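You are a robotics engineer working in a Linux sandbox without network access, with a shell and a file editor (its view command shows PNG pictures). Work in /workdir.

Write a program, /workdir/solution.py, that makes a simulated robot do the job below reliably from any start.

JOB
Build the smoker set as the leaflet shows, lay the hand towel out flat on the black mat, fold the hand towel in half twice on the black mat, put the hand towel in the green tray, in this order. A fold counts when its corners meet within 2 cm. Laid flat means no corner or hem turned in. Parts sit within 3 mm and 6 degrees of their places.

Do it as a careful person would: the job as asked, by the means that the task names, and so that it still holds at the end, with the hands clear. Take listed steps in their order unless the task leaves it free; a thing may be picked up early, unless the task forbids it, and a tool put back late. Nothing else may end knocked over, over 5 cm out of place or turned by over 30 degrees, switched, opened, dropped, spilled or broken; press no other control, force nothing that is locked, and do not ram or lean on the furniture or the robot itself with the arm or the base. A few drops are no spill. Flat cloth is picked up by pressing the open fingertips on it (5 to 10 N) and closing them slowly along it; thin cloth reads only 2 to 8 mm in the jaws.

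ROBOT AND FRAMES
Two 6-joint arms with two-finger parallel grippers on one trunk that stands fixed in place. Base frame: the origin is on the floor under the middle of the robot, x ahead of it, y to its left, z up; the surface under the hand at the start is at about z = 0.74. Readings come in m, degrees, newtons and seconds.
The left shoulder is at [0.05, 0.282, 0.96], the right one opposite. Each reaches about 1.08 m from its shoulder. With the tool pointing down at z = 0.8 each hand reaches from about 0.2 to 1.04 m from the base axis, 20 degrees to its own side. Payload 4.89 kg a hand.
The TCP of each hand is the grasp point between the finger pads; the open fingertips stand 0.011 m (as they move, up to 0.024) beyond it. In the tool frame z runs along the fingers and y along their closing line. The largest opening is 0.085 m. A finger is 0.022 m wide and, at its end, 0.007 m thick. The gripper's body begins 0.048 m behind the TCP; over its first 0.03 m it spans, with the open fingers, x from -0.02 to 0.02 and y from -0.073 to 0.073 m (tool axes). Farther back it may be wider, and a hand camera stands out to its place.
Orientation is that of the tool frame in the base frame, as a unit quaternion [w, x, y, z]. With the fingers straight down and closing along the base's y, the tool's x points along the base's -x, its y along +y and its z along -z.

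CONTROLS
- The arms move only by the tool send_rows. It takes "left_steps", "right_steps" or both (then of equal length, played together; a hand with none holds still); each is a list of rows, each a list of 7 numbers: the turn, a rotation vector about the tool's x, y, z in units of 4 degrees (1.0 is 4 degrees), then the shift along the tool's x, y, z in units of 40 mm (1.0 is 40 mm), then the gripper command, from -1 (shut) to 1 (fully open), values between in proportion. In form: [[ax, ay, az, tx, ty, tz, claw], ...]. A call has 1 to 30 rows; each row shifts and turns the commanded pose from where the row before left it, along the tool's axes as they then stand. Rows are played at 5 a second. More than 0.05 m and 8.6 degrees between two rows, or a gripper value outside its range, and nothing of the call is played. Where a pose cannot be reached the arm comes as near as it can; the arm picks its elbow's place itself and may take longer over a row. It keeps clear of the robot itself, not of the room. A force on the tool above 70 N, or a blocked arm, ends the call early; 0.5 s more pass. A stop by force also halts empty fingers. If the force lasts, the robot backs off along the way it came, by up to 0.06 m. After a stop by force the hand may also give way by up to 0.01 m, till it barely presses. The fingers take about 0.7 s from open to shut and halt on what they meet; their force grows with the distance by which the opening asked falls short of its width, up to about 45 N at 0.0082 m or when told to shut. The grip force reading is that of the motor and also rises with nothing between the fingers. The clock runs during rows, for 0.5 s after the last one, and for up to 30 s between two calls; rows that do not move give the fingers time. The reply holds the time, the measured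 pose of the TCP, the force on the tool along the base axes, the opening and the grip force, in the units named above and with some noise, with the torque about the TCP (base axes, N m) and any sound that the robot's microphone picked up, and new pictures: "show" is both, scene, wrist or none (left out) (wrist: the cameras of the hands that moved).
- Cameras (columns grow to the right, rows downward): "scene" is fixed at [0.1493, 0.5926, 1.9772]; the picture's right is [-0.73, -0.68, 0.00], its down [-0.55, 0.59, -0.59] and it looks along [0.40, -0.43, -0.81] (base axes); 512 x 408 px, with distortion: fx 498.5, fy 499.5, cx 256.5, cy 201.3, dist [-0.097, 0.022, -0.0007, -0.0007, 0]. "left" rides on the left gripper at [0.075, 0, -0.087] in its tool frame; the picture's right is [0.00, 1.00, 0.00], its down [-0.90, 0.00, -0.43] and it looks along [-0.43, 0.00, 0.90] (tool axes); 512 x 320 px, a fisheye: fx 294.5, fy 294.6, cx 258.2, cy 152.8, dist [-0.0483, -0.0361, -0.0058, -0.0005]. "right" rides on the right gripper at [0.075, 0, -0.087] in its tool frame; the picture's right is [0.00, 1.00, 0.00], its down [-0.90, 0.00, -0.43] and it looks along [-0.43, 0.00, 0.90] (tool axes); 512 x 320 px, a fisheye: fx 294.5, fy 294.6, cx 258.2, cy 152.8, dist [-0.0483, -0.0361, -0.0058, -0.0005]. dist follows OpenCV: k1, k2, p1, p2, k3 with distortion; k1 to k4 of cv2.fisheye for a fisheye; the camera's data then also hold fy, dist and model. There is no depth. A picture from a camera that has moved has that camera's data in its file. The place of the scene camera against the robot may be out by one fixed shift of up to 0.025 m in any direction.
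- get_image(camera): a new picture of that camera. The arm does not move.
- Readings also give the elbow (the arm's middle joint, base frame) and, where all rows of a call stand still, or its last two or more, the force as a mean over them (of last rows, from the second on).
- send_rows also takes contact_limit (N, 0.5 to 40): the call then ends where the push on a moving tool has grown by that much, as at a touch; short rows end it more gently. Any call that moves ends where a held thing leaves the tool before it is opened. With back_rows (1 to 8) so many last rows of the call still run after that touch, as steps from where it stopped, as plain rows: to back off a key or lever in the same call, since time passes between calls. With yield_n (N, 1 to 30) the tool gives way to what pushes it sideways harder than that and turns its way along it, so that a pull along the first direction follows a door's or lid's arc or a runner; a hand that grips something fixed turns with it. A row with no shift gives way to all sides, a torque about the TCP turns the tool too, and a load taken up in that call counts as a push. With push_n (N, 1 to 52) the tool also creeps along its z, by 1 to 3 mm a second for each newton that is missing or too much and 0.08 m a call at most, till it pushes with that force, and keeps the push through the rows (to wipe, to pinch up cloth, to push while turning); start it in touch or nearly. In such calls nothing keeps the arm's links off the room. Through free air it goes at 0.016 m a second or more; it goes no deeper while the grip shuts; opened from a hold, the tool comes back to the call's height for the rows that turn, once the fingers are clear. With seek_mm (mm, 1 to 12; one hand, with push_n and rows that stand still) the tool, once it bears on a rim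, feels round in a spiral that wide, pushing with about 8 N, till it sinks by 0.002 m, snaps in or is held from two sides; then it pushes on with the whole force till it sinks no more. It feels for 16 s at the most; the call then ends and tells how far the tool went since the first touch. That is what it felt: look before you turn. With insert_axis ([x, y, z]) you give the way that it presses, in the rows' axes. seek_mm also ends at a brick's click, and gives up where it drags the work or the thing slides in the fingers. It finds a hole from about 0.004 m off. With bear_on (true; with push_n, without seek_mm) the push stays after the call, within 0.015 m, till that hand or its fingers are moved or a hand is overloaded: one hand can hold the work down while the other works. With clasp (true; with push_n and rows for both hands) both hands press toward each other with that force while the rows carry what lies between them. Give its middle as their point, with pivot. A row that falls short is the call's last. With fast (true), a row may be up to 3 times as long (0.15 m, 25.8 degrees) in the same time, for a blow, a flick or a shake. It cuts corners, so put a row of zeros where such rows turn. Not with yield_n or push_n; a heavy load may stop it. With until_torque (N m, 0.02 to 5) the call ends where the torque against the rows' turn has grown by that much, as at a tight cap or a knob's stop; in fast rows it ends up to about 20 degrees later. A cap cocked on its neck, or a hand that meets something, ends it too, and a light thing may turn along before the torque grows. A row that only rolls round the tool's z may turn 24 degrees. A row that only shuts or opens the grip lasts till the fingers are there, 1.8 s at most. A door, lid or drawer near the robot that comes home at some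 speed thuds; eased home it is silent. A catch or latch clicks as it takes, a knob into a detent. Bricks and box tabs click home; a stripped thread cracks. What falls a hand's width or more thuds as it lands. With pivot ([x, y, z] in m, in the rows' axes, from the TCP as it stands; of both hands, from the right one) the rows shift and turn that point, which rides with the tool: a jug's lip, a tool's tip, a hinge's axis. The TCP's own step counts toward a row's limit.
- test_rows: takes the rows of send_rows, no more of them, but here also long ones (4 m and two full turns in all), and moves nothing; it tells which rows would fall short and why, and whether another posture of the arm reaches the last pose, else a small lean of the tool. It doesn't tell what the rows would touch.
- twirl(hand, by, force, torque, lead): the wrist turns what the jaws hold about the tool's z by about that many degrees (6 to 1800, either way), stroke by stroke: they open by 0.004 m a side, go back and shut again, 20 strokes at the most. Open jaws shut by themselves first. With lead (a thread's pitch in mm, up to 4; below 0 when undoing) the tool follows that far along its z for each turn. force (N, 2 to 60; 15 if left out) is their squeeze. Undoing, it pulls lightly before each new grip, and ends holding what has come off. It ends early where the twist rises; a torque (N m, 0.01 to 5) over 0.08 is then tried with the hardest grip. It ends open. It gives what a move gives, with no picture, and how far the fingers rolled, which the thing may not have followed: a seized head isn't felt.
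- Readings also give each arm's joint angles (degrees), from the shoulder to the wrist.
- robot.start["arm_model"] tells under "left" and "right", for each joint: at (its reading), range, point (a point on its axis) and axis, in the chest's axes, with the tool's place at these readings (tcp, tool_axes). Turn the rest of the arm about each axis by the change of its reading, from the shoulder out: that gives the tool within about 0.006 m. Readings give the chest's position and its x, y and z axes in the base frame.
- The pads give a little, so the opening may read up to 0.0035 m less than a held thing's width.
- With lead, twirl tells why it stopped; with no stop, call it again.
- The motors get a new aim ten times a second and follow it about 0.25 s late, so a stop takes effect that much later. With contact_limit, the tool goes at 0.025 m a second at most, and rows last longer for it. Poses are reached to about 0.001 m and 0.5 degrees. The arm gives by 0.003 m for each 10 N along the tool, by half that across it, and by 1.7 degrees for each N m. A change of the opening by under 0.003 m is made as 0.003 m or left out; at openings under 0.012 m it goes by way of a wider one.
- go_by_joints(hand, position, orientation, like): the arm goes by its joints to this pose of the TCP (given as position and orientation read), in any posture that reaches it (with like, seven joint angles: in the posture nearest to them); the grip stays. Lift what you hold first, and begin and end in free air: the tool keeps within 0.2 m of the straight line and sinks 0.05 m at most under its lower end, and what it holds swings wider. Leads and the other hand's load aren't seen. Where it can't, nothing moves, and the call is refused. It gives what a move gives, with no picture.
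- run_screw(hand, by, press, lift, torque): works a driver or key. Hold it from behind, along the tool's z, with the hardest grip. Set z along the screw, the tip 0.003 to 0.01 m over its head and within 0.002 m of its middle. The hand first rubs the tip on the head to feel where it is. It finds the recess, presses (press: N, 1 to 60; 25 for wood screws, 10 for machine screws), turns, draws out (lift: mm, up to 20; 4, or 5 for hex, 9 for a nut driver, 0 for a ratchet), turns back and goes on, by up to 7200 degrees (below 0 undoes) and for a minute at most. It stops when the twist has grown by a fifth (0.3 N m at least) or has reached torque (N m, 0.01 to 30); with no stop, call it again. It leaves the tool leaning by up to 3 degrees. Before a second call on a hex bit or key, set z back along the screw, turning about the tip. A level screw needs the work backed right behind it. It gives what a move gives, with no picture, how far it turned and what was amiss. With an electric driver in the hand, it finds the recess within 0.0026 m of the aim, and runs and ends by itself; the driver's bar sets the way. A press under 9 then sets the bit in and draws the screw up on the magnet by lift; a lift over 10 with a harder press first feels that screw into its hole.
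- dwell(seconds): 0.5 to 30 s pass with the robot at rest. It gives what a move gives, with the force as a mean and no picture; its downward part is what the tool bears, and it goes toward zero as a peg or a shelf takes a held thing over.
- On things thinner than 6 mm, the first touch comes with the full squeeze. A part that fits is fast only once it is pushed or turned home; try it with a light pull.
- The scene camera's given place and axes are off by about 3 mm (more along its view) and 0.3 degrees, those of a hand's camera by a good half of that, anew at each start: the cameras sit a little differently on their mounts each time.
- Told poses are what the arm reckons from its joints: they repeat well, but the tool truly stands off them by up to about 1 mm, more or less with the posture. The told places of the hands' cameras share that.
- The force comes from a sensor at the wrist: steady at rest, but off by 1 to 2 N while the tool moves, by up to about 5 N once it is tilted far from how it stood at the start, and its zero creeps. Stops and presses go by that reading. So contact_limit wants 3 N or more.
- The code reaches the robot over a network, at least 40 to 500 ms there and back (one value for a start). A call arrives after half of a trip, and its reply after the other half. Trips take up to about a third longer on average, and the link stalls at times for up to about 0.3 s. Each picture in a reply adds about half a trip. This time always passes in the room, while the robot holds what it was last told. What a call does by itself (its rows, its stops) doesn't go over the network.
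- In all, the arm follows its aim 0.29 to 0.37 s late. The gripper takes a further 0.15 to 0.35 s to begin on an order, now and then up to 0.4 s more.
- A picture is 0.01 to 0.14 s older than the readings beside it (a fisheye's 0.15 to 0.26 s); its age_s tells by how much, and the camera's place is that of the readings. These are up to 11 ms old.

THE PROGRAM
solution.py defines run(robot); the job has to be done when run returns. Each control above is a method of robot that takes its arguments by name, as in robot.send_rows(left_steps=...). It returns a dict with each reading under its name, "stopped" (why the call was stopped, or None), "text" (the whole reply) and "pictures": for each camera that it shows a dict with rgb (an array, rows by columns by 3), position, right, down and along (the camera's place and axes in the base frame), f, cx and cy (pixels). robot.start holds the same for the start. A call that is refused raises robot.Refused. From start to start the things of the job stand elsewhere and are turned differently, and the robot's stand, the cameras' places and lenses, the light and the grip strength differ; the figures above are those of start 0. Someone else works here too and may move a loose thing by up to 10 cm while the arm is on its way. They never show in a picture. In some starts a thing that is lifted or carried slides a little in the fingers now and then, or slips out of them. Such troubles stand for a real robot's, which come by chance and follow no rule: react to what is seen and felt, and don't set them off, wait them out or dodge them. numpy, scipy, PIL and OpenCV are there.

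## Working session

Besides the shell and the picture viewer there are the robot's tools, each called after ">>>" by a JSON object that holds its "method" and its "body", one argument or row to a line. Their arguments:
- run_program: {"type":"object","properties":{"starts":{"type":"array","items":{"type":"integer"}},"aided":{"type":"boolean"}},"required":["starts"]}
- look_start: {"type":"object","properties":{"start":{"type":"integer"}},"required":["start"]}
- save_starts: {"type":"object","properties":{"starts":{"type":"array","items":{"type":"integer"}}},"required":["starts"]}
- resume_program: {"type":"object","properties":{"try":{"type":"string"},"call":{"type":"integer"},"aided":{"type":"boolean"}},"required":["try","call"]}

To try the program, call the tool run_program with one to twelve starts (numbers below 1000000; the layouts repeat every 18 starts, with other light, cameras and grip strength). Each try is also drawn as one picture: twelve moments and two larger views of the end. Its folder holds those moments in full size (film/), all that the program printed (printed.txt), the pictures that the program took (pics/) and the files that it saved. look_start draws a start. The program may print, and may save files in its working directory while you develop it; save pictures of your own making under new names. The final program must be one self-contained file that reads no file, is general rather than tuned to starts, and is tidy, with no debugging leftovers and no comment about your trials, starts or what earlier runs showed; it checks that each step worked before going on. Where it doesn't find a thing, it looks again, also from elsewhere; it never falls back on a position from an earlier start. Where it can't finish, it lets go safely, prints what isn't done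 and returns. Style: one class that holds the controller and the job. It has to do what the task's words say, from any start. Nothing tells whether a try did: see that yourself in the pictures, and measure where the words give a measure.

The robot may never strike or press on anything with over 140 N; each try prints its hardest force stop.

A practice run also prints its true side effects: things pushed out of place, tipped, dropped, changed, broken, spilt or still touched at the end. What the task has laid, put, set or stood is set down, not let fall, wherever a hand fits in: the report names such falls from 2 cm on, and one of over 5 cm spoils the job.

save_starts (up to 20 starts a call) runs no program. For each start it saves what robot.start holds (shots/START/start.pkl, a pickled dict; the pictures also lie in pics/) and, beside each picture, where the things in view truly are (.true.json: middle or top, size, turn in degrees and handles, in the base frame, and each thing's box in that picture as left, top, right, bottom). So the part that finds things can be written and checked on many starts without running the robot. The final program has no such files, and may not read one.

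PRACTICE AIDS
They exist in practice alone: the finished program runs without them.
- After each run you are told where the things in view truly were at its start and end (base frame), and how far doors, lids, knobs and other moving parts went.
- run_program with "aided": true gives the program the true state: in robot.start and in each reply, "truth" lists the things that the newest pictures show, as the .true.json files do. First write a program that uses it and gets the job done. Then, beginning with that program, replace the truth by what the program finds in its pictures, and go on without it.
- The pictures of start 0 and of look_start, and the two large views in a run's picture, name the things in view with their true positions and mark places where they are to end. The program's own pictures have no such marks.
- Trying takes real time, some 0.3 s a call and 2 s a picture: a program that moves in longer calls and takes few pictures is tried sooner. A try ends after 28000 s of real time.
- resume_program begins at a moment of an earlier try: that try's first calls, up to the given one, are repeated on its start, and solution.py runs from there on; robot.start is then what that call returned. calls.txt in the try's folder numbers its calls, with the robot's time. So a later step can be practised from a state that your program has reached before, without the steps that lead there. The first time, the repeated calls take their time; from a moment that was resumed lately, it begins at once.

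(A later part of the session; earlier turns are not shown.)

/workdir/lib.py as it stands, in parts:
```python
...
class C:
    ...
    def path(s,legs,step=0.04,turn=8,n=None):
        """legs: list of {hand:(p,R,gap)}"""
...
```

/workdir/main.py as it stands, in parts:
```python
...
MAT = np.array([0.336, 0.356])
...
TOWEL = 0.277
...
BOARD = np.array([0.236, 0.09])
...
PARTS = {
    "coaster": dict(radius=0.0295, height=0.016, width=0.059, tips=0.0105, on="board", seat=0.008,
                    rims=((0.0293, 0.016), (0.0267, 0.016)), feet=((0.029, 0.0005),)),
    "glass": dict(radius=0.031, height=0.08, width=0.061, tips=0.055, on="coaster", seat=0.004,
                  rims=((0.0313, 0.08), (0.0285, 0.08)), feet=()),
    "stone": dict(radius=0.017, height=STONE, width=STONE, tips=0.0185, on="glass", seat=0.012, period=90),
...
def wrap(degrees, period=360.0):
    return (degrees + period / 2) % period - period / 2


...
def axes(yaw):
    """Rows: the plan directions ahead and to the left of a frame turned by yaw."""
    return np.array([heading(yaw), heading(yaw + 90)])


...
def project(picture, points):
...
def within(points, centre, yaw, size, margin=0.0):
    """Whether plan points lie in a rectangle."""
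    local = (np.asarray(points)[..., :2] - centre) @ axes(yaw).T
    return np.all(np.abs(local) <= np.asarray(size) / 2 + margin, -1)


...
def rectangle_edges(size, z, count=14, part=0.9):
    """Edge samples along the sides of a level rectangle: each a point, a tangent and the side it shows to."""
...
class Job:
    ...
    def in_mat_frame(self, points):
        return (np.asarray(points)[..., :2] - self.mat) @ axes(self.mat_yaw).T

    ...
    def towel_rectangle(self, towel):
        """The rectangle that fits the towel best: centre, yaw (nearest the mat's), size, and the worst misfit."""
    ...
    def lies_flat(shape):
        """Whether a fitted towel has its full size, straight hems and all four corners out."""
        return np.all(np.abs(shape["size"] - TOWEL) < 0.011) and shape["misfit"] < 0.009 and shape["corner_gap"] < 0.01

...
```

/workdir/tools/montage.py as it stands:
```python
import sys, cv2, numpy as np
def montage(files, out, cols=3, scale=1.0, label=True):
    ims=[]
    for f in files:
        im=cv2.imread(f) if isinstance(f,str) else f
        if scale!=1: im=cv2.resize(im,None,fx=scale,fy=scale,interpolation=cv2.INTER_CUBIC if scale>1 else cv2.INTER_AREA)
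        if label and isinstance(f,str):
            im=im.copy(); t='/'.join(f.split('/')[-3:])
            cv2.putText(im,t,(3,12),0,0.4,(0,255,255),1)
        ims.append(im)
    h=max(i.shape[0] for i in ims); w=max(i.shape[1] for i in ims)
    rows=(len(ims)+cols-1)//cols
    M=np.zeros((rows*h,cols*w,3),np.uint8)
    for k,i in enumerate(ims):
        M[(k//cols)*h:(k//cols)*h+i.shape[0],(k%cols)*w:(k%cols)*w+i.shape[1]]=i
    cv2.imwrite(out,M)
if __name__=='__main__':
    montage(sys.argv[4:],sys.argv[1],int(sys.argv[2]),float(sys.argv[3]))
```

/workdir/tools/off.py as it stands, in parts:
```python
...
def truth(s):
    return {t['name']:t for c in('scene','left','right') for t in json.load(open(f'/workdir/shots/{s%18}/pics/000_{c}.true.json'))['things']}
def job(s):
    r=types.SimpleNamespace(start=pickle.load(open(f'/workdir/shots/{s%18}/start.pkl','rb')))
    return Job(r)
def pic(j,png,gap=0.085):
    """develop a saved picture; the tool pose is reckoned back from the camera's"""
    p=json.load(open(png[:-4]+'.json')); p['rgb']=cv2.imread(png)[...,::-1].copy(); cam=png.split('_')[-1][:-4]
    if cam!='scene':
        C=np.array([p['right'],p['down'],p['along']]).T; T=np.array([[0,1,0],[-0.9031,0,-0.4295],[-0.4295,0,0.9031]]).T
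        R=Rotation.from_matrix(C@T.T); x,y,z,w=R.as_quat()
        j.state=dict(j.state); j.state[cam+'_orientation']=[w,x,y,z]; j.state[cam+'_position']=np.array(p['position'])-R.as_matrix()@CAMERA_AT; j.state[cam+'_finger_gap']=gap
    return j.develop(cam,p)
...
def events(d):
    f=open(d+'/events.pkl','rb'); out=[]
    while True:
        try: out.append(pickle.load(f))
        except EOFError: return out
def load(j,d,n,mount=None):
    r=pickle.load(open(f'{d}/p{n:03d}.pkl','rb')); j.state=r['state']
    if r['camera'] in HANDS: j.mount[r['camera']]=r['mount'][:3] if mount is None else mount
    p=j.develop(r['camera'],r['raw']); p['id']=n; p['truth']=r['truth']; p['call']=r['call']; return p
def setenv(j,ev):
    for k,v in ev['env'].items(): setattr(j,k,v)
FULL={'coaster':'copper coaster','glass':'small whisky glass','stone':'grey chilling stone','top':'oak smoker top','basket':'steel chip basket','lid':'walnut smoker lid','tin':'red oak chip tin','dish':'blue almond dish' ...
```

```bash
cd /workdir; cat > tools/tseq.py <<'EOF'
import sys,itertools
sys.path.insert(0,'/workdir/tools')
from off import *
"""per-start sequence, and layer offsets (mm, mat frame, relative to layer 1 or 4) after every fold stage"""
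rows={}
for d in sys.argv[1:]:
    ev=events(d); j=job(0); seq=''; order=None; name=d.split('start')[1].strip('/'); prev=None
    for e in ev:
        if e['tag']=='order': order=e['order']
        if e['tag']!='towel' or e['towel'] is None: continue
        setenv(j,e); sh=j.towel_rectangle(e['towel']); tr=e['truth'].get('hand towel')
        st=e['stage']; a=e['towel']['area']/TOWEL**2
        if st in('fold1','fold2','tray','move','nudge1','nudge2') and tr and order:
            c=np.array(tr['own_corners'])[order]; A=axes(sh['yaw'])
            if st[-1]=='1':
                o=np.array([(c[1,:2]-c[0,:2])@A.T,(c[2,:2]-c[3,:2])@A.T])*1000; m=np.linalg.norm(o,axis=1).max()
            else:
                o=(c[1:,:2]-c[0,:2])@A.T*1000; m=np.linalg.norm(c[:,None,:2]-c[None,:,:2],axis=-1).max()*1000
            m3=np.linalg.norm(c[:,None]-c[None],axis=-1).max()*1000
            txt=' '.join('(%3d %3d)'%tuple(np.round(p)) for p in o)
            rows.setdefault(st,[]).append((' '.join(str(v) for v in e['v'].values()),name,e['pics'][0],txt,'m%d'%m,'' if st[-1]=='1' else '3d%d'%m3,np.round(sh['size']*1000).astype(int).tolist(),'from '+str(prev) if st not in('fold1',) else ''))
            prev=txt
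            seq+=' %s:%d'%(st[0]+st[-1],m)
        else:
            seq+=' %s%.0f%s'%({'lay':'L','drag':'D','trail':'T',None:'-'}.get(st,'?'),100*(tr['lies_open'] if tr else a),'*' if j.lies_flat(sh) else '')
    print(name,seq,'t',ev[-1]['t'])
import os
for k,v in rows.items():
    if k not in os.environ.get('SHOW','').split(','): continue
    print(k); last=None
    for r in sorted(v,key=lambda r:r[0]):
        if r[0]!=last: print(' ',r[0]); last=r[0]
        print('    ',*r[1:])
EOF
SHOW=fold1,nudge1 python3 tools/tseq.py runs/011_start*
```

```text
18  -41 D79 L73 L100* f1:15 n1:14 n1:13 f2:18 n2:18 me:12 me:14 ty:15 -24 T29 L51 L100* f1:9 n1:8 n1:7 f2:20 me:155 me:155 L38 L41 L80 L100* f1:10 n1:8 f2:16 n2:16 me:17 me:18 ty:19 t 1676.8
19  -35 D73 L99* f1:9 n1:9 n1:8 f2:16 n2:16 me:9 me:16 ty:7 -25 T27 L28 L28 L28 L28 L28 L28 T26 L26 L26 T29 L31 L31 T55 L98* f1:12 n1:12 n1:12 f2:65 f2:65 L30 L42 L46 L45 L58 T54 L64 L100* f1:13 n1:13 n1:12 f2:18 n2:17 me:12 me:25 ty:26 t 1617.2
22  -36 D38 D76 L57 L60 T45 L71 L100* f1:11 n1:9 n1:8 f2:69 f2:69 L65 L100* f1:17 n1:12 n1:12 f2:47 f2:47 L48 L99* f1:12 n1:12 n1:12 f2:156 f2:156 L33 L36 T60 L100* f1:12 f2:21 n2:21 me:20 me:24 ty:33 t 1530.3
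23  -41 D56 L87 L100* f1:9 n1:7 f2:21 n2:17 me:19 me:19 ty:23 -24 T30 L30 L49 L57 L88 L100* f1:15 n1:13 n1:10 f2:11 n2:10 me:9 me:9 ty:17 t 1343.8
25  -30 D61 L73 L100* f1:16 n1:14 n1:14 f2:13 n2:13 me:23 me:16 ty:19 -24 T23 L25 T41 T45 T51 L100* f1:11 n1:11 n1:11 f2:19 n2:19 me:20 me:14 ty:15 t 1383.4
26  -38 D55 L74 L100* f1:10 n1:11 n1:9 f2:73 f2:73 L26 L26 L26 T28 D31 L72 L100* f1:16 n1:11 n1:10 f2:15 me:13 me:15 ty:26 -23 T29 L40 L51 L99* f1:8 n1:8 n1:8 f2:62 t 1344.0
27  -36 D56 L92 L93 L91 L100* f1:10 n1:10 n1:9 f2:205 f2:205 L51 L85 L100* f1:14 n1:14 n1:13 f2:15 me:13 me:23 ty:25 -25 T32 L46 L50 L51 L60 L99* L100* f1:11 f2:16 n2:11 me:10 me:18 ty:16 t 1504.2
30  -36 D65 L75 L99* f1:13 n1:11 n1:9 f2:15 me:12 me:16 ty:17 -25 T30 L51 L98* f1:7 n1:7 f2:16 me:18 me:13 ty:19 -25 T34 L54 T44 L98 L100* f1:14 n1:8 n1:8 f2:13 me:226 t 1494.4
31  -35 D56 L80 L99* f1:13 n1:10 n1:10 f2:68 f2:68 L33 L80 L100* f1:13 n1:13 n1:9 f2:15 me:19 me:17 ty:21 -24 T42 L99* f1:23 n1:22 n1:22 f2:21 me:21 me:21 ty:21 L27 L28 T40 L40 L41 T44 L100* f1:7 f2:16 n2:16 me:15 me:16 ty:21 t 1634.8
32  -37 D71 L100 L100* f1:13 n1:12 n1:10 f2:214 f2:214 L50 L63 L100* f1:15 n1:12 n1:12 f2:17 n2:17 me:10 me:6 ty:9 -25 T28 L28 L28 L28 L28 L28 T25 L26 L25 T44 L77 L100* f1:13 n1:13 n1:13 f2:70 t 1486.5
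34  -35 D58 L100* f1:9 n1:10 n1:10 f2:14 me:19 me:14 ty:15 -24 T33 L47 L69 L95 L100* f1:5 f2:13 n2:14 me:31 me:28 ty:29 -25 T31 L31 T39 L99* t 1288.7
35  -36 D59 L75 L100* f1:10 n1:10 n1:10 f2:15 me:16 me:16 ty:13 -23 T50 L98* f1:20 n1:16 n1:15 f2:17 n2:17 me:16 me:21 ty:18 -24 T32 L32 L34 L34 T39 L91 L95 L100* f1:12 n1:11 n1:10 f2:18 me:14 me:24 ty:34 t 1543.5
fold1
  0.022 0.007 0.007 0.02 0 (0.034, 0.007, 1.0) 0.034
     19 163 (  9   9) (  1   8) m12  [137, 280] 
     19 217 ( 13   6) (  3   9) m13  [140, 283] 
     22 117 ( 10   5) ( -3   5) m11  [136, 277] 
     25 93 (  7   6) (-12  11) m16  [137, 281] 
     27 136 (  8  12) (  3   8) m14  [137, 281] 
     30 194 ( 14   2) (  3   6) m14  [139, 281] 
     32 83 ( 11   7) (  2  12) m13  [137, 282] 
  0.022 0.007 0.007 0.02 0 (0.042, 0.007, 1.0) 0.042
     23 148 ( 11   7) (-13   9) m15  [137, 278] 
     26 130 (  2   4) ( 11  12) m16  [137, 278] 
     27 201 (  6   9) (  3  11) m11  [137, 283] 
     30 90 ( 12   4) (  7   5) m13  [138, 281] 
     31 181 ( 22   7) (  1   9) m23  [135, 281] 
     34 79 (  9   2) (  8   6) m9  [137, 282] 
     34 136 ( -1   4) ( -3   4) m5  [137, 282] 
     35 93 (  9   6) ( -1   8) m10  [137, 281] 
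  0.022 0.007 0.007 0.02 0 (0.05, 0.007, 1.0) 0.05
     22 147 ( -1   7) (-15   9) m17  [137, 279] 
     25 155 (  7   7) ( -7  10) m11  [135, 282] 
     27 103 (  8   7) ( -5   9) m10  [139, 282] 
     30 139 (  4   6) ( -4   2) m7  [138, 281] 
  0.045 0.007 0.007 0.02 0 (0.034, 0.007, 1.0) 0.034
     26 183 (  8   4) (  1   4) m8  [137, 280] 
     32 116 (  8  13) (  1   9) m15  [135, 283] 
  0.045 0.007 0.007 0.02 0 (0.042, 0.007, 1.0) 0.042
     22 213 (  0  11) ( -3  12) m12  [136, 281] 
     23 87 (  4   4) ( -7   6) m9  [136, 279] 
     31 102 ( 12   5) (  2   6) m13  [135, 281] 
     31 242 ( -2   7) (  1   7) m7  [133, 282] 
     35 138 ( 16  13) (  4  -3) m20  [135, 281] 
  0.045 0.007 0.007 0.02 0 (0.05, 0.007, 1.0) 0.05
     18 114 ( 15   3) ( -7   8) m15  [139, 281] 
     18 165 (  1   4) ( -7   6) m9  [138, 282] 
     18 208 (  7   5) ( -6   8) m10  [138, 283] 
     19 79 (  8   5) (  5   7) m9  [137, 283] 
     22 177 (  7  10) (  7   8) m12  [132, 279] 
     26 86 (  9   6) (  6   9) m10  [138, 280] 
     31 136 (  7   6) ( -7  12) m13  [134, 282] 
     32 192 ( 13   4) (  3   9) m13  [138, 282] 
     35 206 (  8   8) (  1  12) m12  [137, 282] 
nudge1
  2
     18 212 (  5   5) ( -4   8) m8  [137, 282] from (  7   5) ( -6   8)
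     19 83 (  8   5) (  4   7) m9  [137, 283] from (  8   5) (  5   7)
     19 221 ( 12   6) (  2   8) m13  [139, 283] from ( 13   6) (  3   9)
     22 121 (  8   5) ( -3   6) m9  [135, 277] from ( 10   5) ( -3   5)
     22 151 ( -1   7) (-10   8) m12  [136, 280] from ( -1   7) (-15   9)
     23 156 (  7   8) ( -8   6) m10  [135, 280] from (  7   8) (-11   8)
     25 97 (  5   5) (-10  10) m14  [137, 282] from (  7   6) (-12  11)
     25 101 (  4   5) (-10  10) m14  [137, 281] from (  5   5) (-10  10)
     25 159 (  7   8) ( -7  10) m11  [135, 282] from (  7   7) ( -7  10)
     25 163 (  6   7) ( -6  10) m11  [135, 282] from (  7   8) ( -7  10)
     26 94 (  7   6) (  2   9) m9  [137, 281] from (  9   7) (  3   9)
     27 107 (  7   7) ( -5   9) m10  [139, 282] from (  8   7) ( -5   9)
     27 111 (  7   7) ( -4   9) m9  [139, 282] from (  7   7) ( -5   9)
     30 94 ( 10   4) (  6   5) m11  [138, 282] from ( 12   4) (  7   5)
     30 98 (  8   4) (  5   5) m9  [137, 283] from ( 10   4) (  6   5)
     30 143 (  4   6) ( -4   3) m7  [138, 281] from (  4   6) ( -4   2)
     31 106 (  9   5) (  1   6) m10  [135, 282] from ( 12   5) (  2   6)
     31 110 (  9   5) (  1   6) m10  [135, 281] from (  9   5) (  1   6)
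     31 140 (  7   7) ( -7  12) m13  [134, 283] from (  7   6) ( -7  12)
     31 185 ( 22   7) (  1   8) m22  [134, 281] from ( 22   7) (  1   9)
     32 124 (  6  12) (  1   8) m12  [136, 282] from (  6  12) (  1   8)
     32 200 ( 12   5) (  2   7) m13  [138, 283] from ( 12   4) (  2   8)
     35 142 ( 13  10) (  3  -1) m16  [136, 276] from ( 16  13) (  4  -3)
  4
     18 118 ( 13   5) ( -6   7) m14  [138, 282] from ( 15   3) ( -7   8)
     18 122 ( 12   6) ( -4   8) m13  [138, 282] from ( 13   5) ( -6   7)
     18 169 (  2   5) ( -6   6) m8  [137, 283] from (  1   4) ( -7   6)
     18 173 (  3   5) ( -6   5) m7  [137, 284] from (  2   5) ( -6   6)
     19 87 (  7   5) (  3   7) m8  [137, 284] from (  8   5) (  4   7)
     19 167 (  8   9) (  2   8) m12  [137, 279] from (  9   9) (  1   8)
     19 171 (  8   9) (  0   7) m12  [138, 279] from (  8   9) (  2   8)
     19 225 ( 11   6) (  3   8) m12  [139, 284] from ( 12   6) (  2   8)
     22 125 (  7   5) ( -2   5) m8  [135, 278] from (  8   5) ( -3   6)
     22 155 (  0   7) ( -8   9) m12  [135, 279] from ( -1   7) (-10   8)
     22 181 (  7  10) (  6   7) m12  [132, 279] from (  7  10) (  7   8)
     22 185 (  7  10) (  3   7) m12  [132, 279] from (  7  10) (  6   7)
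     23 91 (  4   5) ( -5   5) m7  [135, 280] from (  4   4) ( -7   6)
     23 152 (  7   8) (-11   8) m13  [135, 280] from ( 11   7) (-13   9)
     26 90 (  9   7) (  3   9) m11  [137, 281] from (  9   6) (  6   9)
     26 134 (  1   5) (  6   9) m11  [137, 280] from (  2   4) ( 11  12)
     26 138 (  1   5) (  6   9) m10  [137, 281] from (  1   5) (  6   9)
     26 187 (  7   5) (  0   4) m8  [137, 281] from (  8   4) (  1   4)
     26 191 (  7   5) (  0   4) m8  [137, 280] from (  7   5) (  0   4)
     27 140 (  8  12) (  2   8) m14  [137, 281] from (  8  12) (  3   8)
     27 144 (  7  12) (  1   8) m13  [137, 281] from (  8  12) (  2   8)
     30 198 (  8   4) (  2   6) m8  [138, 283] from ( 14   2) (  3   6)
     30 202 (  7   4) (  2   6) m8  [138, 283] from (  8   4) (  2   6)
     31 144 (  7   7) ( -3   9) m9  [133, 284] from (  7   7) ( -7  12)
     31 189 ( 21   8) (  1   8) m22  [133, 281] from ( 22   7) (  1   8)
     32 87 (  9   8) (  1  10) m12  [136, 283] from ( 11   7) (  2  12)
     32 91 (  8   7) (  1   9) m10  [137, 284] from (  9   8) (  1  10)
     32 120 (  6  12) (  1   8) m12  [136, 282] from (  8  13) (  1   9)
     32 196 ( 12   4) (  2   8) m13  [138, 283] from ( 13   4) (  3   9)
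     34 83 ( 10   3) (  8   6) m10  [137, 282] from (  9   2) (  8   6)
     34 87 ( 10   4) (  7   6) m10  [137, 283] from ( 10   3) (  8   6)
     35 97 (  8   6) ( -1   8) m10  [137, 282] from (  9   6) ( -1   8)
     35 101 (  8   6) ( -2   9) m10  [136, 282] from (  8   6) ( -1   8)
     35 146 ( 13   9) (  3  -1) m15  [137, 273] from ( 13  10) (  3  -1)
     35 210 (  7   8) (  1  11) m11  [137, 283] from (  8   8) (  1  12)
     35 214 (  6   7) (  2  10) m10  [137, 283] from (  7   8) (  1  11)
```

```bash
cd /workdir; SHOW=fold2 python3 tools/tseq.py runs/011_start* | tail -n +13 | awk '!seen[$1 $3 $4 $5 $6 $7 $8]++' | cut -c1-140
```

```text
fold2
  0.026 0.007 0 0 0 (0.042, 0.007, 1.0) 0.042
     18 178 (  0   5) (  4   0) (  6 -15) m20 3d26 [136, 146] from (  3   5) ( -6   5)
     22 220 (  1  10) ( -3  -5) (  0 -11) m21 3d29 [134, 142] from (  0  11) ( -3  12)
     23 161 (  6   8) (  4   7) ( 11  -1) m11 3d18 [134, 142] from (  7   8) ( -8   6)
     27 149 (  6   9) (  4  10) (  3  -5) m15 3d19 [136, 145] from (  7  12) (  1   8)
     35 106 (  5   6) (  3   3) (  2  -9) m15 3d22 [136, 143] from (  8   6) ( -2   9)
  0.026 0.007 0 0 0 (0.05, 0.007, 1.0) 0.05
     25 168 (  7   7) (  7   5) ( 11 -12) m19 3d23 [134, 147] from (  6   7) ( -6  10)
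  0.026 0.007 0 0 0.025 (0.042, 0.007, 1.0) 0.042
     18 219 (  5   5) (  6   2) (  5 -12) m16 3d23 [138, 143] from (  5   5) ( -4   8)
     19 92 (  4   5) ( 10   8) (  3  -7) m16 3d22 [140, 144] from (  7   5) (  3   7)
     27 116 (  6   8) (  6   0) (-27 -195) m205 3d205 [137, 206] from (  7   7) ( -4   9)
     30 150 (  0   2) (  0   8) (  1  -8) m16 3d23 [137, 143] from (  4   6) ( -4   3)
     32 96 (  5   6) ( 10   6) (-26 -206) m214 3d215 [136, 209] from (  8   7) (  1   9)
     32 98 (  4   6) (  9   6) (-22 -206) m214 3d215 [139, 216] from (  5   6) ( 10   6) (-26 -206)
     35 219 (  4   4) (  7  11) (  4  -7) m18 3d25 [138, 143] from (  6   7) (  2  10)
  0.026 0.007 0 0 0.025 (0.05, 0.007, 1.0) 0.05
     26 196 (  7   4) (  5   4) ( 16 -58) m62 3d74 [136, 142] from (  7   5) (  0   4)
     30 207 (  7   4) (  7   5) (  2  -7) m13 3d18 [140, 144] from (  7   4) (  2   6)
     31 115 (  7   4) (  3   5) (  6 -63) m68 3d71 [135, 143] from (  9   5) (  1   6)
     35 151 ( 12   8) ( 10   8) (  2  -6) m17 3d20 [139, 142] from ( 13   9) (  3  -1)
  0.05 0.007 0 0 0 (0.042, 0.007, 1.0) 0.042
     18 127 ( 10   6) (  2   0) (  2 -11) m18 3d20 [137, 145] from ( 12   6) ( -4   8)
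     30 103 (  9   4) ( 10  11) (  2  -2) m15 3d17 [141, 144] from (  8   4) (  5   5)
  0.05 0.007 0 0 0 (0.05, 0.007, 1.0) 0.05
     19 176 (  6   8) (  8   6) (  6 -58) m65 3d72 [138, 142] from (  8   9) (  0   7)
     19 179 (  5   8) (  8   6) (  6 -58) m65 3d72 [141, 139] from (  6   8) (  8   6) (  6 -58)
     22 160 ( -1   5) ( -1   3) ( 12 -40) m47 3d64 [135, 141] from (  0   7) ( -8   9)
     22 190 (  6  10) ( 14   5) (-36 -140) m156 3d157 [134, 183] from (  7  10) (  3   7)
     22 192 (  5  10) ( 14   5) (-34 -141) m156 3d157 [138, 179] from (  6  10) ( 14   5) (-36 -140)
     23 98 (  4   5) (  6   7) ( 10 -14) m21 3d24 [133, 145] from (  4   5) ( -5   5)
     26 143 (  2   4) (  7   8) ( -1  -6) m15 3d19 [140, 142] from (  1   5) (  6   9)
     27 208 (  7   7) (  4   5) ( -1  -7) m16 3d19 [141, 144] from (  6   9) (  3  11)
     31 149 (  6   5) (  2  11) (  1  -4) m15 3d24 [137, 145] from (  7   7) ( -3   9)
     31 249 ( -3   8) (  2  10) ( -3  -6) m16 3d20 [136, 146] from ( -2   7) (  1   7)
     32 205 ( 10   6) (  3   7) (  5 -63) m70 3d76 [139, 147] from ( 12   5) (  2   7)
     34 92 ( 10   3) (  8   4) (  0  -8) m14 3d20 [138, 144] from ( 10   4) (  7   6)
     34 143 ( -1   3) (  1   5) ( -1  -8) m13 3d20 [136, 144] from ( -1   4) ( -3   4)
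  0.05 0.007 0 0 0.025 (0.042, 0.007, 1.0) 0.042
     19 230 ( 10   4) (  8   2) (  2 -13) m18 3d22 [142, 144] from ( 11   6) (  3   8)
     31 194 ( 17   7) ( 10   1) (  5 -11) m21 3d29 [137, 144] from ( 21   8) (  1   8)
  0.05 0.007 0 0 0.025 (0.05, 0.007, 1.0) 0.05
     22 130 (  6   4) (  0   2) (  4 -65) m69 3d72 [134, 140] from (  7   5) ( -2   5)
     25 106 (  2   7) (  2  10) (  8  -2) m13 3d18 [135, 144] from (  4   5) (-10  10)
     26 99 (  6   7) (  4   8) (  4 -65) m73 3d76 [138, 142] from (  7   6) (  2   9)
     32 129 (  6   7) (  7  12) (  0  -3) m17 3d17 [139, 143] from (  6  12) (  1   8)
```

```bash
cd /workdir; SHOW=move,tray python3 tools/tseq.py runs/011_start* | tail -n +13 | cut -c1-140
```

```text
move
  0.017 0
     18 227 ( -4   0) ( -9  -6) ( -6 -16) m17 3d35 [134, 137] from (  5   5) (  6   2) (  5 -12)
     22 233 ( -1   8) ( -9  -5) (-12 -14) m24 3d28 [132, 128] from ( -1   9) ( -6  -4) ( -8 -11)
     23 174 (  1   6) (  0   6) (  3  -3) m9 3d22 [131, 131] from (  6   7) (  5   8) (  9  -2)
     25 114 (  1   5) (  0   8) ( -4 -15) m23 3d25 [132, 138] from (  2   7) (  2  10) (  8  -2)
     25 176 (  2   2) (  0   5) (  0 -16) m20 3d30 [135, 139] from (  7   7) (  7   5) ( 10 -12)
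     27 216 (  5   6) (  0   2) ( -2  -2) m10 3d16 [140, 137] from (  7   7) (  4   5) (  1  -3)
     30 109 (  4   2) (  2   4) ( -6  -5) m12 3d23 [141, 141] from (  9   4) ( 10  11) (  2  -2)
     30 156 (  2   7) (  3  14) ( -1  -4) m18 3d26 [137, 137] from (  0   2) (  0   8) (  1  -8)
     30 161 ( -1   8) ( -7   8) ( -8  -3) m13 3d26 [136, 137] from (  2   7) (  3  14) ( -1  -4)
     32 137 (  1   3) ( -1   5) (  0  -5) m10 3d17 [136, 140] from (  6   7) (  7  12) (  0  -3)
     32 142 (  4   3) (  0   5) (  3  -1) m6 3d20 [133, 135] from (  1   3) ( -1   5) (  0  -5)
     34 98 (  1  -2) ( -2  -1) ( -5 -19) m19 3d27 [135, 137] from ( 10   3) (  8   4) (  0  -8)
     34 103 (  2   1) ( -5   0) ( -3 -13) m14 3d22 [132, 133] from (  1  -2) ( -2  -1) ( -5 -19)
     35 230 (  6   6) ( -6   1) (-14 -10) m24 3d27 [137, 137] from (  4   3) (  1   4) ( -4  -9)
  0.017 30
     18 140 (  1   5) ( -3   2) (  0  -9) m14 3d23 [134, 136] from (  1   0) (  2   1) ( 11  -6)
     18 184 (  3   5) (  5   0) ( 10 -150) m155 3d155 [125, 188] from (  0   5) (  4   0) (  6 -15)
     18 186 (  3   5) (  5   0) (  7 -150) m155 3d155 [126, 186] from (  3   5) (  5   0) ( 10 -150)
     19 105 ( -9  -9) ( -5  -4) ( -7 -15) m16 3d29 [136, 133] from ( -5  -5) ( -1  -2) (  4  -4)
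     22 228 ( -1   9) ( -6  -4) ( -8 -11) m20 3d27 [133, 131] from (  1  10) ( -3  -5) (  0 -11)
     23 111 (  2   4) (  3   2) (  6 -15) m19 3d28 [131, 131] from (  4   5) (  5   2) (  9 -14)
     25 119 (  5  10) (  7  13) (  6  -4) m16 3d27 [128, 136] from (  1   5) (  0   8) ( -4 -15)
     26 154 ( -9  -1) ( -8  -3) ( -9 -13) m15 3d31 [130, 127] from ( -3   2) (  0  -1) (  2 -11)
     27 160 (  0   2) (  0   8) (  0 -16) m23 3d28 [134, 139] from (  2   5) (  3  11) (  4  -2)
     30 114 (  7   8) (  0   6) ( -6  -2) m16 3d23 [140, 139] from (  4   2) (  2   4) ( -6  -5)
     30 213 (  3   2) (  4   3) ( 50 -219) m226 3d227 [126, 188] from (  7   4) (  7   5) (  2  -7)
     31 155 (  1   1) (  1   8) ( -1 -11) m19 3d34 [135, 136] from (  6   5) (  2  11) (  1  -4)
     31 160 (  1   2) (  2   8) ( -3  -9) m17 3d26 [134, 138] from (  1   1) (  1   8) ( -1 -11)
     35 112 (  5   5) (  4   4) (  4 -11) m16 3d25 [136, 136] from (  5   6) (  3   3) (  2  -9)
     35 159 (  2  -1) (  2   1) (  2 -15) m16 3d24 [137, 135] from ( 12   8) (  9   8) (  2  -6)
     35 164 (  7   5) (  3   4) (  3 -16) m21 3d25 [133, 136] from (  2  -1) (  2   1) (  2 -15)
  0.025 0
     19 238 (  2   2) (  2   3) ( -3  -8) m12 3d20 [137, 134] from ( 11   4) (  9   3) (  2 -11)
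     19 243 (  7   9) (  2   6) ( -8 -12) m25 3d32 [133, 134] from (  2   2) (  2   3) ( -3  -8)
     23 169 (  6   7) (  5   8) (  9  -2) m9 3d22 [131, 132] from (  6   8) (  4   7) ( 10  -1)
     27 155 (  2   5) (  3  11) (  4  -2) m13 3d20 [138, 135] from (  6   9) (  4  10) (  3  -5)
     31 257 ( -8   8) (  0  16) (  1   6) m15 3d19 [134, 134] from ( -3   8) (  2  10) ( -3  -6)
     31 262 (-15   4) (-14   8) ( -9   5) m16 3d19 [134, 132] from ( -8   8) (  0  16) (  1   6)
     34 156 ( -8   1) (-13  -2) (-17 -23) m28 3d31 [133, 141] from ( -6  -5) ( -7  -4) (-12 -29)
     35 117 (  2   5) (  3   6) ( -1 -10) m16 3d21 [136, 135] from (  5   5) (  4   4) (  4 -11)
  0.025 30
     18 135 (  1   0) (  2   1) ( 11  -6) m12 3d26 [134, 137] from ( 10   6) (  2   0) (  2 -11)
     18 232 ( -5   7) (-11  -1) (-10 -11) m18 3d33 [136, 119] from ( -4   0) ( -9  -6) ( -6 -16)
     19 100 ( -5  -5) ( -1  -2) (  4  -4) m9 3d25 [135, 132] from (  5   6) ( 11   8) (  5  -7)
     23 106 (  4   5) (  5   2) (  9 -14) m19 3d28 [132, 134] from (  4   6) (  6   8) (  7  -9)
     25 181 (  3   6) (  1  14) (  6   2) m14 3d34 [129, 134] from (  2   2) (  0   5) (  0 -16)
     26 149 ( -3   2) (  0  -1) (  2 -11) m13 3d26 [133, 129] from (  2   4) (  7   8) ( -1  -6)
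     27 221 (  3   5) ( -6  -1) (-10  -8) m18 3d18 [138, 134] from (  5   6) (  0   2) ( -2  -2)
     31 200 ( 17   7) ( 10   1) (  5 -11) m21 3d29 [137, 144] from ( 17   7) ( 10   1) (  5 -11)
     31 205 ( 17   7) ( 10   1) (  5 -11) m21 3d29 [137, 145] from ( 17   7) ( 10   1) (  5 -11)
     34 151 ( -6  -5) ( -7  -4) (-12 -29) m31 3d34 [131, 137] from ( -2   3) (  0   6) ( -1  -8)
     35 225 (  4   3) (  1   4) ( -4  -9) m14 3d25 [138, 136] from (  4   4) (  7  11) (  4  -7)
tray
  0.017 0
     18 145 (  2   5) ( -3   2) ( -4 -10) m15 3d23 [133, 136] from (  1   5) ( -3   2) (  0  -9)
     25 124 (  0   5) ( -3   7) ( -7 -11) m19 3d25 [129, 138] from (  5  10) (  7  13) (  6  -4)
     27 165 ( -2   0) ( -1   4) ( -7 -21) m25 3d30 [135, 140] from (  0   2) (  0   8) (  0 -16)
     27 226 (  9  13) (  0   5) ( -2   2) m16 3d18 [131, 140] from (  3   5) ( -6  -1) (-10  -8)
     30 119 (  4   6) ( -6   4) ( -9  -5) m17 3d25 [140, 140] from (  7   8) (  0   6) ( -6  -2)
     34 108 (  0   0) ( -6  -1) ( -6 -15) m15 3d23 [138, 135] from (  2   1) ( -5   0) ( -3 -13)
     35 235 (  4   6) (-14  -1) (-26 -11) m34 3d35 [137, 140] from (  6   6) ( -6   1) (-14 -10)
  0.017 30
     19 110 ( -2  -3) (  2   1) (  3  -6) m7 3d25 [137, 139] from ( -9  -9) ( -5  -4) ( -7 -15)
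     22 238 (-10   3) (-19 -15) (-22 -24) m33 3d33 [137, 139] from ( -1   8) ( -9  -5) (-12 -14)
     23 116 (  4   3) (  5  -1) (  3 -21) m23 3d35 [131, 135] from (  2   4) (  3   2) (  6 -15)
     23 179 (  4   8) (  0   5) ( -3  -9) m17 3d21 [134, 136] from (  1   6) (  0   6) (  3  -3)
     25 186 ( -2   3) (-12   2) ( -9 -11) m15 3d27 [136, 141] from (  3   6) (  1  14) (  6   2)
     26 159 (-18  -7) (-19  -7) (-22 -15) m26 3d33 [128, 134] from ( -9  -1) ( -8  -3) ( -9 -13)
     32 147 (  5   5) ( -2   4) (  1  -3) m9 3d19 [133, 140] from (  4   3) (  0   5) (  3  -1)
  0.025 0
     18 237 ( -7   9) (-13  -1) (-12 -10) m19 3d30 [132, 123] from ( -5   7) (-11  -1) (-10 -11)
     30 166 (  6  19) ( -6  17) ( -6   4) m19 3d28 [137, 140] from ( -1   8) ( -7   8) ( -8  -3)
     31 210 ( 16   7) ( 10   1) (  5 -11) m21 3d29 [138, 242] from ( 17   7) ( 10   1) (  5 -11)
     31 267 (-22   2) (-19   9) (-19   5) m21 3d29 [134, 133] from (-15   4) (-14   8) ( -9   5)
     34 161 ( -8   2) (-15  -6) (-18 -24) m29 3d30 [138, 140] from ( -8   1) (-13  -2) (-17 -23)
     35 122 ( -2   2) ( -3   6) ( -5  -8) m13 3d19 [136, 130] from (  2   5) (  3   6) ( -1 -10)
     35 169 (  7   7) (  7   8) (  3 -10) m18 3d24 [131, 139] from (  7   5) (  3   4) (  3 -16)
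  0.025 30
     19 248 (  0   5) ( -4   0) (-14 -17) m26 3d31 [130, 138] from (  7   9) (  2   6) ( -8 -12)
     31 165 (  0   3) (  0   6) ( -8 -14) m21 3d28 [135, 141] from (  1   2) (  2   8) ( -3  -9)
```

```bash
cd /workdir
cat > tools/tclose.py <<'EOF'
import sys
sys.path.insert(0,'/workdir/tools')
from off import *
"""list close-up events: run pic stage"""
for d in sys.argv[1:]:
    print(d.split('start')[1],[(e['stage'][0]+e['stage'][-1],e['pics']) for e in events(d) if e['tag']=='close' and e['stage'] in('fold2','tray')])
EOF
python3 tools/tclose.py runs/011_start{18,19,22,23,27,34}; cat tools/raw.py; python3 - <<'EOF'
import sys; sys.path.insert(0,'/workdir/tools')
from off import *
e=[e for e in events('/workdir/runs/011_start18') if e['tag']=='close'][3]; print(e['truth']['hand towel'])
EOF
```

```text
18 [('f2', [129]), ('ty', [147]), ('f2', [180]), ('f2', [221]), ('ty', [239])]
19 [('f2', [94]), ('ty', [112]), ('f2', [178]), ('f2', [232]), ('ty', [250])]
22 [('f2', [132]), ('f2', [162]), ('f2', [222]), ('ty', [240])]
23 [('f2', [100]), ('ty', [118]), ('f2', [163]), ('ty', [181])]
27 [('f2', [151]), ('ty', [167]), ('f2', [210]), ('ty', [228])]
34 [('f2', [94]), ('ty', [110]), ('f2', [145]), ('ty', [163])]
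import sys
sys.path.insert(0,'/workdir/tools')
from off import *
# raw.py out cols scale run:pic,pic ...
out,cols,sc=sys.argv[1],int(sys.argv[2]),float(sys.argv[3]); ims=[]
for a in sys.argv[4:]:
    d,ns=a.split(':')
    for n in ns.split(','):
        r=pickle.load(open(f'/workdir/runs/{d}/p{int(n):03d}.pkl','rb')); im=cv2.resize(np.asarray(r['raw']['rgb'])[...,::-1].copy(),None,fx=sc,fy=sc,interpolation=cv2.INTER_CUBIC)
        cv2.putText(im,f'{d.split("start")[-1]}:{n}',(4,16),0,0.55,(0,255,255),2); ims.append(im)
h=max(i.shape[0] for i in ims); w=max(i.shape[1] for i in ims)
S=np.zeros((h*(-(-len(ims)//cols)),w*cols,3),np.uint8)
for k,i in enumerate(ims): S[k//cols*h:k//cols*h+i.shape[0],k%cols*w:k%cols*w+i.shape[1]]=i
cv2.imwrite(out,S)
{'name': 'hand towel', 'centre': [0.904, 0.393, 0.761], 'corners': [[0.983, 0.336, 0.753], [0.961, 0.458, 0.755], [0.838, 0.461, 0.761], [0.847, 0.326, 0.747]], 'top_z': 0.782, 'own_corners': [[0.841, 0.459, 0.747], [0.843, 0.464, 0.757], [0.838, 0.461, 0.761], [0.838, 0.449, 0.768]], 'lies_open': 0.24}
```

```bash
cd /workdir; cat > tools/vclose.py <<'EOF'
import sys,os
sys.path.insert(0,'/workdir/tools')
from off import *
# vclose.py out cols run:pic,pic : crop round the true corner stack, true corners as dots
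out,cols=sys.argv[1],int(sys.argv[2]); ims=[]; j=job(0); R=int(os.environ.get('R',64)); S=int(os.environ.get('S',3))
for a in sys.argv[3:]:
    d,ns=a.split(':')
    for n in ns.split(','):
        p=load(j,'/workdir/runs/'+d,int(n)); c=np.array(p['truth']['hand towel']['own_corners']); c=c[np.argsort(c[:,2])]
        px=project(p,c); near=np.linalg.norm(c-p['position'],axis=1)<np.linalg.norm(c-p['position'],axis=1).min()+0.06
        m=px[near].mean(0); M=np.array([[S,0,S*(R-m[0])],[0,S,S*(R*0.8-m[1])]])
        im=cv2.warpAffine(np.asarray(p['rgb'])[...,::-1].copy(),M,(2*R*S,int(1.4*R*S)),flags=cv2.INTER_CUBIC)
        if not os.environ.get('NODOT'):
            for q,col in zip(px,((255,0,0),(0,200,0),(0,200,255),(0,0,255))): cv2.circle(im,tuple((M@[*q,1]).round().astype(int).tolist()),3,col,-1)
        cv2.putText(im,f'{d.split("start")[-1]}:{n}',(4,16),0,0.55,(0,255,255),2); ims.append(im)
h,w=ims[0].shape[:2]; A=np.zeros((h*(-(-len(ims)//cols)),w*cols,3),np.uint8)
for k,i in enumerate(ims): A[k//cols*h:k//cols*h+h,k%cols*w:k%cols*w+w]=i
cv2.imwrite(out,A)
EOF
python3 tools/vclose.py /tmp/a.png 4 011_start18:129,147,180,239 011_start19:94,112,232,250 011_start22:222,240 011_start23:100,118 011_start27:151,167 011_start34:145,163
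```

```text
(no output)
```

View /tmp/a.png

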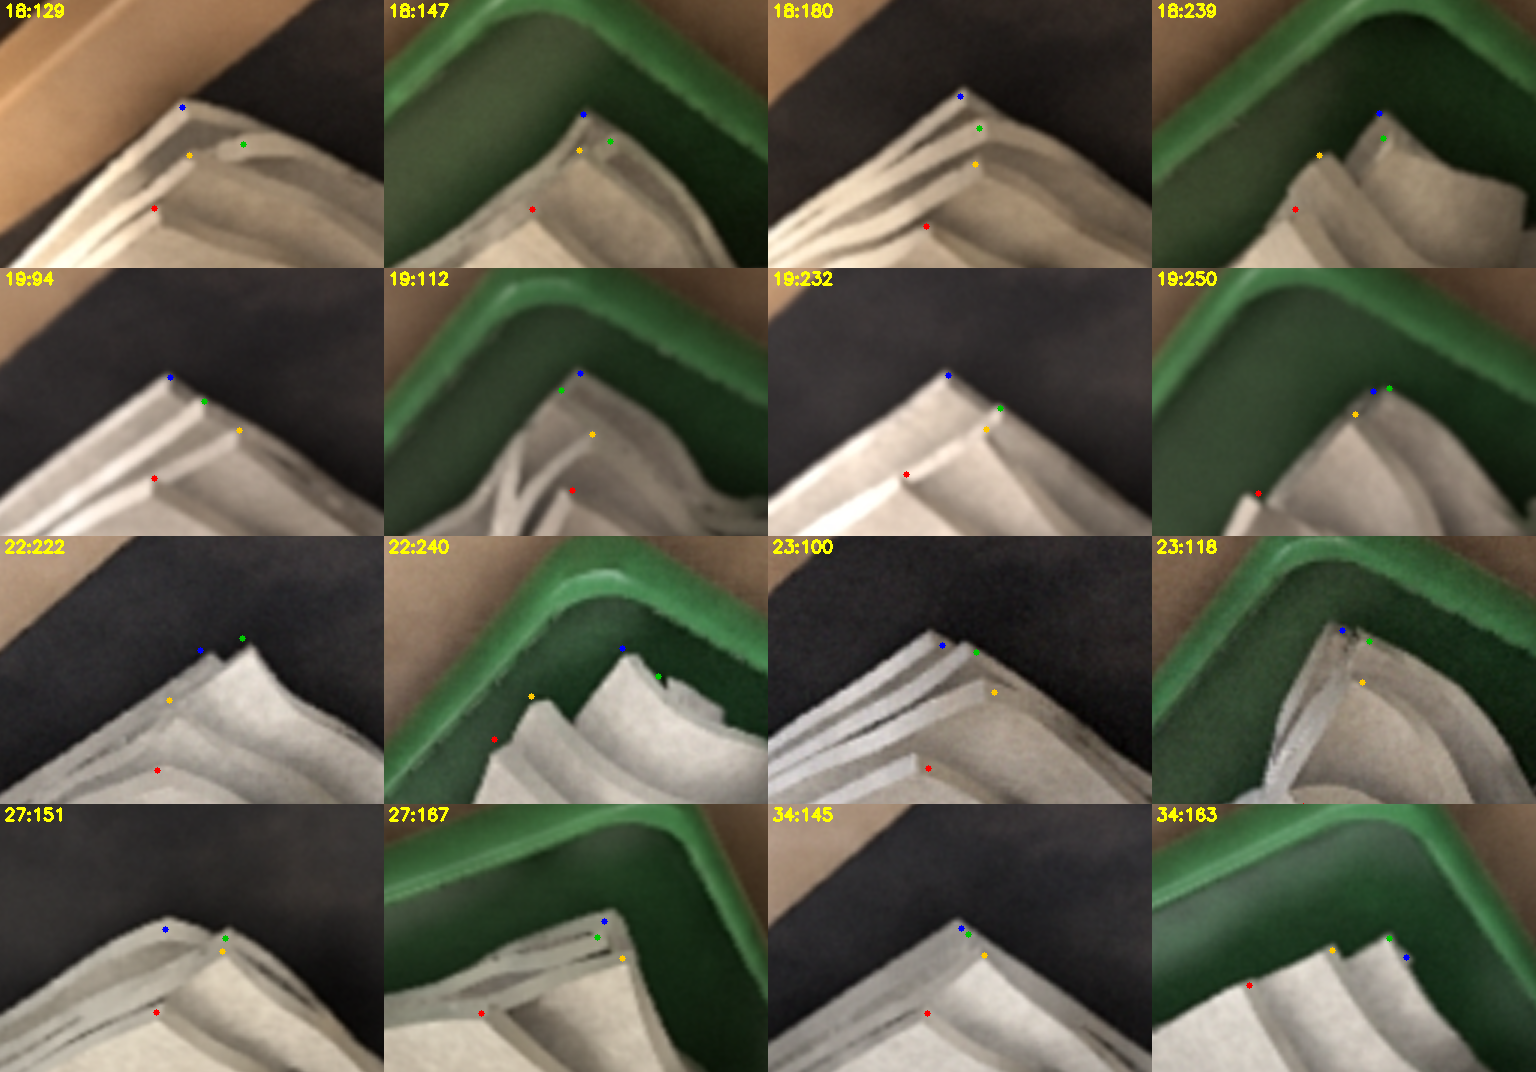

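```bash
cd /workdir; python3 - <<'EOF'
import sys; sys.path.insert(0,'/workdir/tools')
from off import *
for s,ns in ((22,(11,81,82,83,86)),(26,(11,64,65,66,69))):
    for n in ns:
        T=pickle.load(open(f'/workdir/runs/011_start{s}/p{n:03d}.pkl','rb'))['truth']; b=np.array(T[FULL['board']]['centre'][:2])
        print(s,n,b,T[FULL['board']]['tilt'],' '.join('%s(%d %d)%s'%(k[:2],*np.round((np.array(T[FULL[k]]['centre'][:2])-b)*1000),T[FULL[k]]['tilt'] or '') for k in PARTS))
for s in range(18):
    T=truth(s); b=T[FULL['board']]; m=[t for n,t in T.items() if 'mat' in n][0]; j=job(s); j.mat=np.array(m['centre'][:2]); j.mat_yaw=wrap(m['yaw'],90)
    o=np.array(b['centre'][:2])+rectangle_edges(BOARD,0,part=1)[:,0,:2]@axes(b['yaw']); loc=j.in_mat_frame(o)
    print(s,'board left end v %.0f (mat edge -178) u %.0f..%.0f'%(loc[:,1].max()*1000,loc[:,0].min()*1000,loc[:,0].max()*1000),'parts on mat:',[k for k in PARTS if FULL[k] in T and within(T[FULL[k]]['centre'][:2],j.mat,j.mat_yaw,MAT,0.02)])
EOF
```

```text
22 11 [ 0.785 -0.069] 1 co(-168 -73) gl(-192 -406) st(-94 -42) to(-196 -203) ba(-247 -13) li(25 -174) ti(-90 -337) di(111 -227)
22 81 [ 0.785 -0.069] 1 co(1 1)1 gl(1 1)1 st(0 0)1 to(0 1)1 ba(0 1)1 li(0 1)1 ti(1 -80)1 di(0 82)1
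22 82 [ 0.785 -0.069] 1 co(1 1)1 gl(1 1)1 st(0 0)1 to(0 1)1 ba(0 1)1 li(0 1)1 ti(1 -80)1 di(0 82)1
22 83 [ 0.785 -0.158] 0 co(1 1) gl(1 2) st(0 2) to(1 3) ba(0 4) li(0 4) ti(1 -80) di(1 83)
22 86 [ 0.785 -0.158] 0 co(1 1) gl(1 2) st(0 2) to(1 3) ba(0 4) li(0 4) ti(1 -80) di(1 83)
26 11 [ 0.704 -0.176] 1 co(-131 -32) gl(-226 28) st(-67 -227) to(-230 -93) ba(-106 -146) li(36 -202) ti(-143 -231) di(-258 -237)
26 64 [ 0.704 -0.176] 1 co(0 1)1 gl(0 1)1 st(0 1)1 to(0 1)1 ba(-1 1)1 li(0 1)1 ti(8 -80)1 di(-9 80)1
26 65 [ 0.704 -0.176] 1 co(0 1)1 gl(0 1)1 st(0 1)1 to(0 1)1 ba(-1 1)1 li(0 1)1 ti(8 -80)1 di(-9 80)1
26 66 [ 0.707 -0.211] 0 co(1 1) gl(0 2) st(0 1) to(1 3) ba(0 3) li(0 3) ti(8 -80) di(-8 80)
26 69 [ 0.707 -0.211] 0 co(1 1) gl(0 2) st(0 1) to(1 3) ba(0 3) li(0 3) ti(8 -80) di(-8 80)Traceback (most recent call last):
  File "<stdin>", line 8, in <module>
KeyError: 'centre'
```

```bash
cd /workdir; python3 - <<'EOF'
import sys; sys.path.insert(0,'/workdir/tools')
from off import *
print([t for n,t in truth(4).items() if 'mat' in n])
import glob
seen={}
for d in sorted(glob.glob('/workdir/runs/01[01]_start*')):
    s=int(d.split('start')[1])%18
    e=[e for e in events(d) if e['tag']=='survey']
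    if e: seen[s]=e[0]
for s,e in sorted(seen.items()):
    j=job(s); setenv(j,e); b=j.places['board']
    o=b[:2]+rectangle_edges(BOARD,0,part=1)[:,0,:2]@axes(b[3]); loc=j.in_mat_frame(o)
    print(s,'mat',np.round(j.mat,2),round(j.mat_yaw),'board left end v %.0f u %.0f..%.0f'%(loc[:,1].max()*1000,loc[:,0].min()*1000,loc[:,0].max()*1000),'on mat:',[k for k in PARTS if k in j.places and within(j.places[k][:2],j.mat,j.mat_yaw,MAT,0.02)],'tray',np.round(j.in_mat_frame(j.places['tray']),2),round(j.places['tray'][3]), 'near',round(j.table_near,3))
EOF
```

```text
[{'name': 'black mat', 'top': [0.705, 0.145, 0.742], 'size': [0.356, 0.336], 'yaw': -90.0}]
0 mat [0.75 0.04] 0 board left end v -240 u 27..154 on mat: ['basket'] tray [0.15 0.34] 2 near -0.196
1 mat [0.6  0.04] 0 board left end v -216 u 65..155 on mat: [] tray [0.19 0.32] 9 near -0.198
2 mat [ 0.75 -0.01] 0 board left end v -198 u 59..157 on mat: ['basket'] tray [0.15 0.31] 2 near -0.194
3 mat [0.6  0.09] 0 board left end v -214 u 71..162 on mat: [] tray [0.16 0.31] 4 near -0.196
4 mat [0.7  0.14] 0 board left end v -93 u 34..125 on mat: [] tray [0.16 0.33] 9 near -0.192
5 mat [0.66 0.09] 0 board left end v -311 u 106..347 on mat: [] tray [0.2  0.33] 11 near -0.2
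6 mat [0.61 0.04] 0 board left end v -226 u 55..152 on mat: ['basket'] tray [0.17 0.32] 10 near -0.198
7 mat [0.61 0.05] 0 board left end v -212 u 58..150 on mat: [] tray [0.14 0.32] 0 near -0.2
8 mat [0.6  0.09] 0 board left end v -149 u 43..157 on mat: [] tray [0.18 0.33] 0 near -0.196
9 mat [0.7  0.05] 0 board left end v -218 u 66..156 on mat: [] tray [0.2 0.3] -20 near -0.196
10 mat [ 0.6  -0.01] 0 board left end v -301 u 37..284 on mat: [] tray [0.16 0.33] -6 near -0.194
12 mat [0.65 0.05] 0 board left end v -309 u 106..359 on mat: [] tray [0.19 0.32] -18 near -0.194
13 mat [0.7  0.05] 0 board left end v -219 u 61..153 on mat: ['basket'] tray [0.17 0.33] -9 near -0.196
14 mat [ 0.8  -0.06] 0 board left end v -208 u 32..124 on mat: ['stone'] tray [0.17 0.33] 7 near -0.38
15 mat [0.7  0.04] 0 board left end v -215 u 41..139 on mat: [] tray [0.2  0.31] -6 near -0.196
16 mat [0.6  0.44] 0 board left end v -316 u 67..269 on mat: [] tray [0.18 0.33] -14 near -0.196
17 mat [0.75 0.04] 0 board left end v -218 u 67..158 on mat: [] tray [0.21 0.29] -2 near -0.194
```

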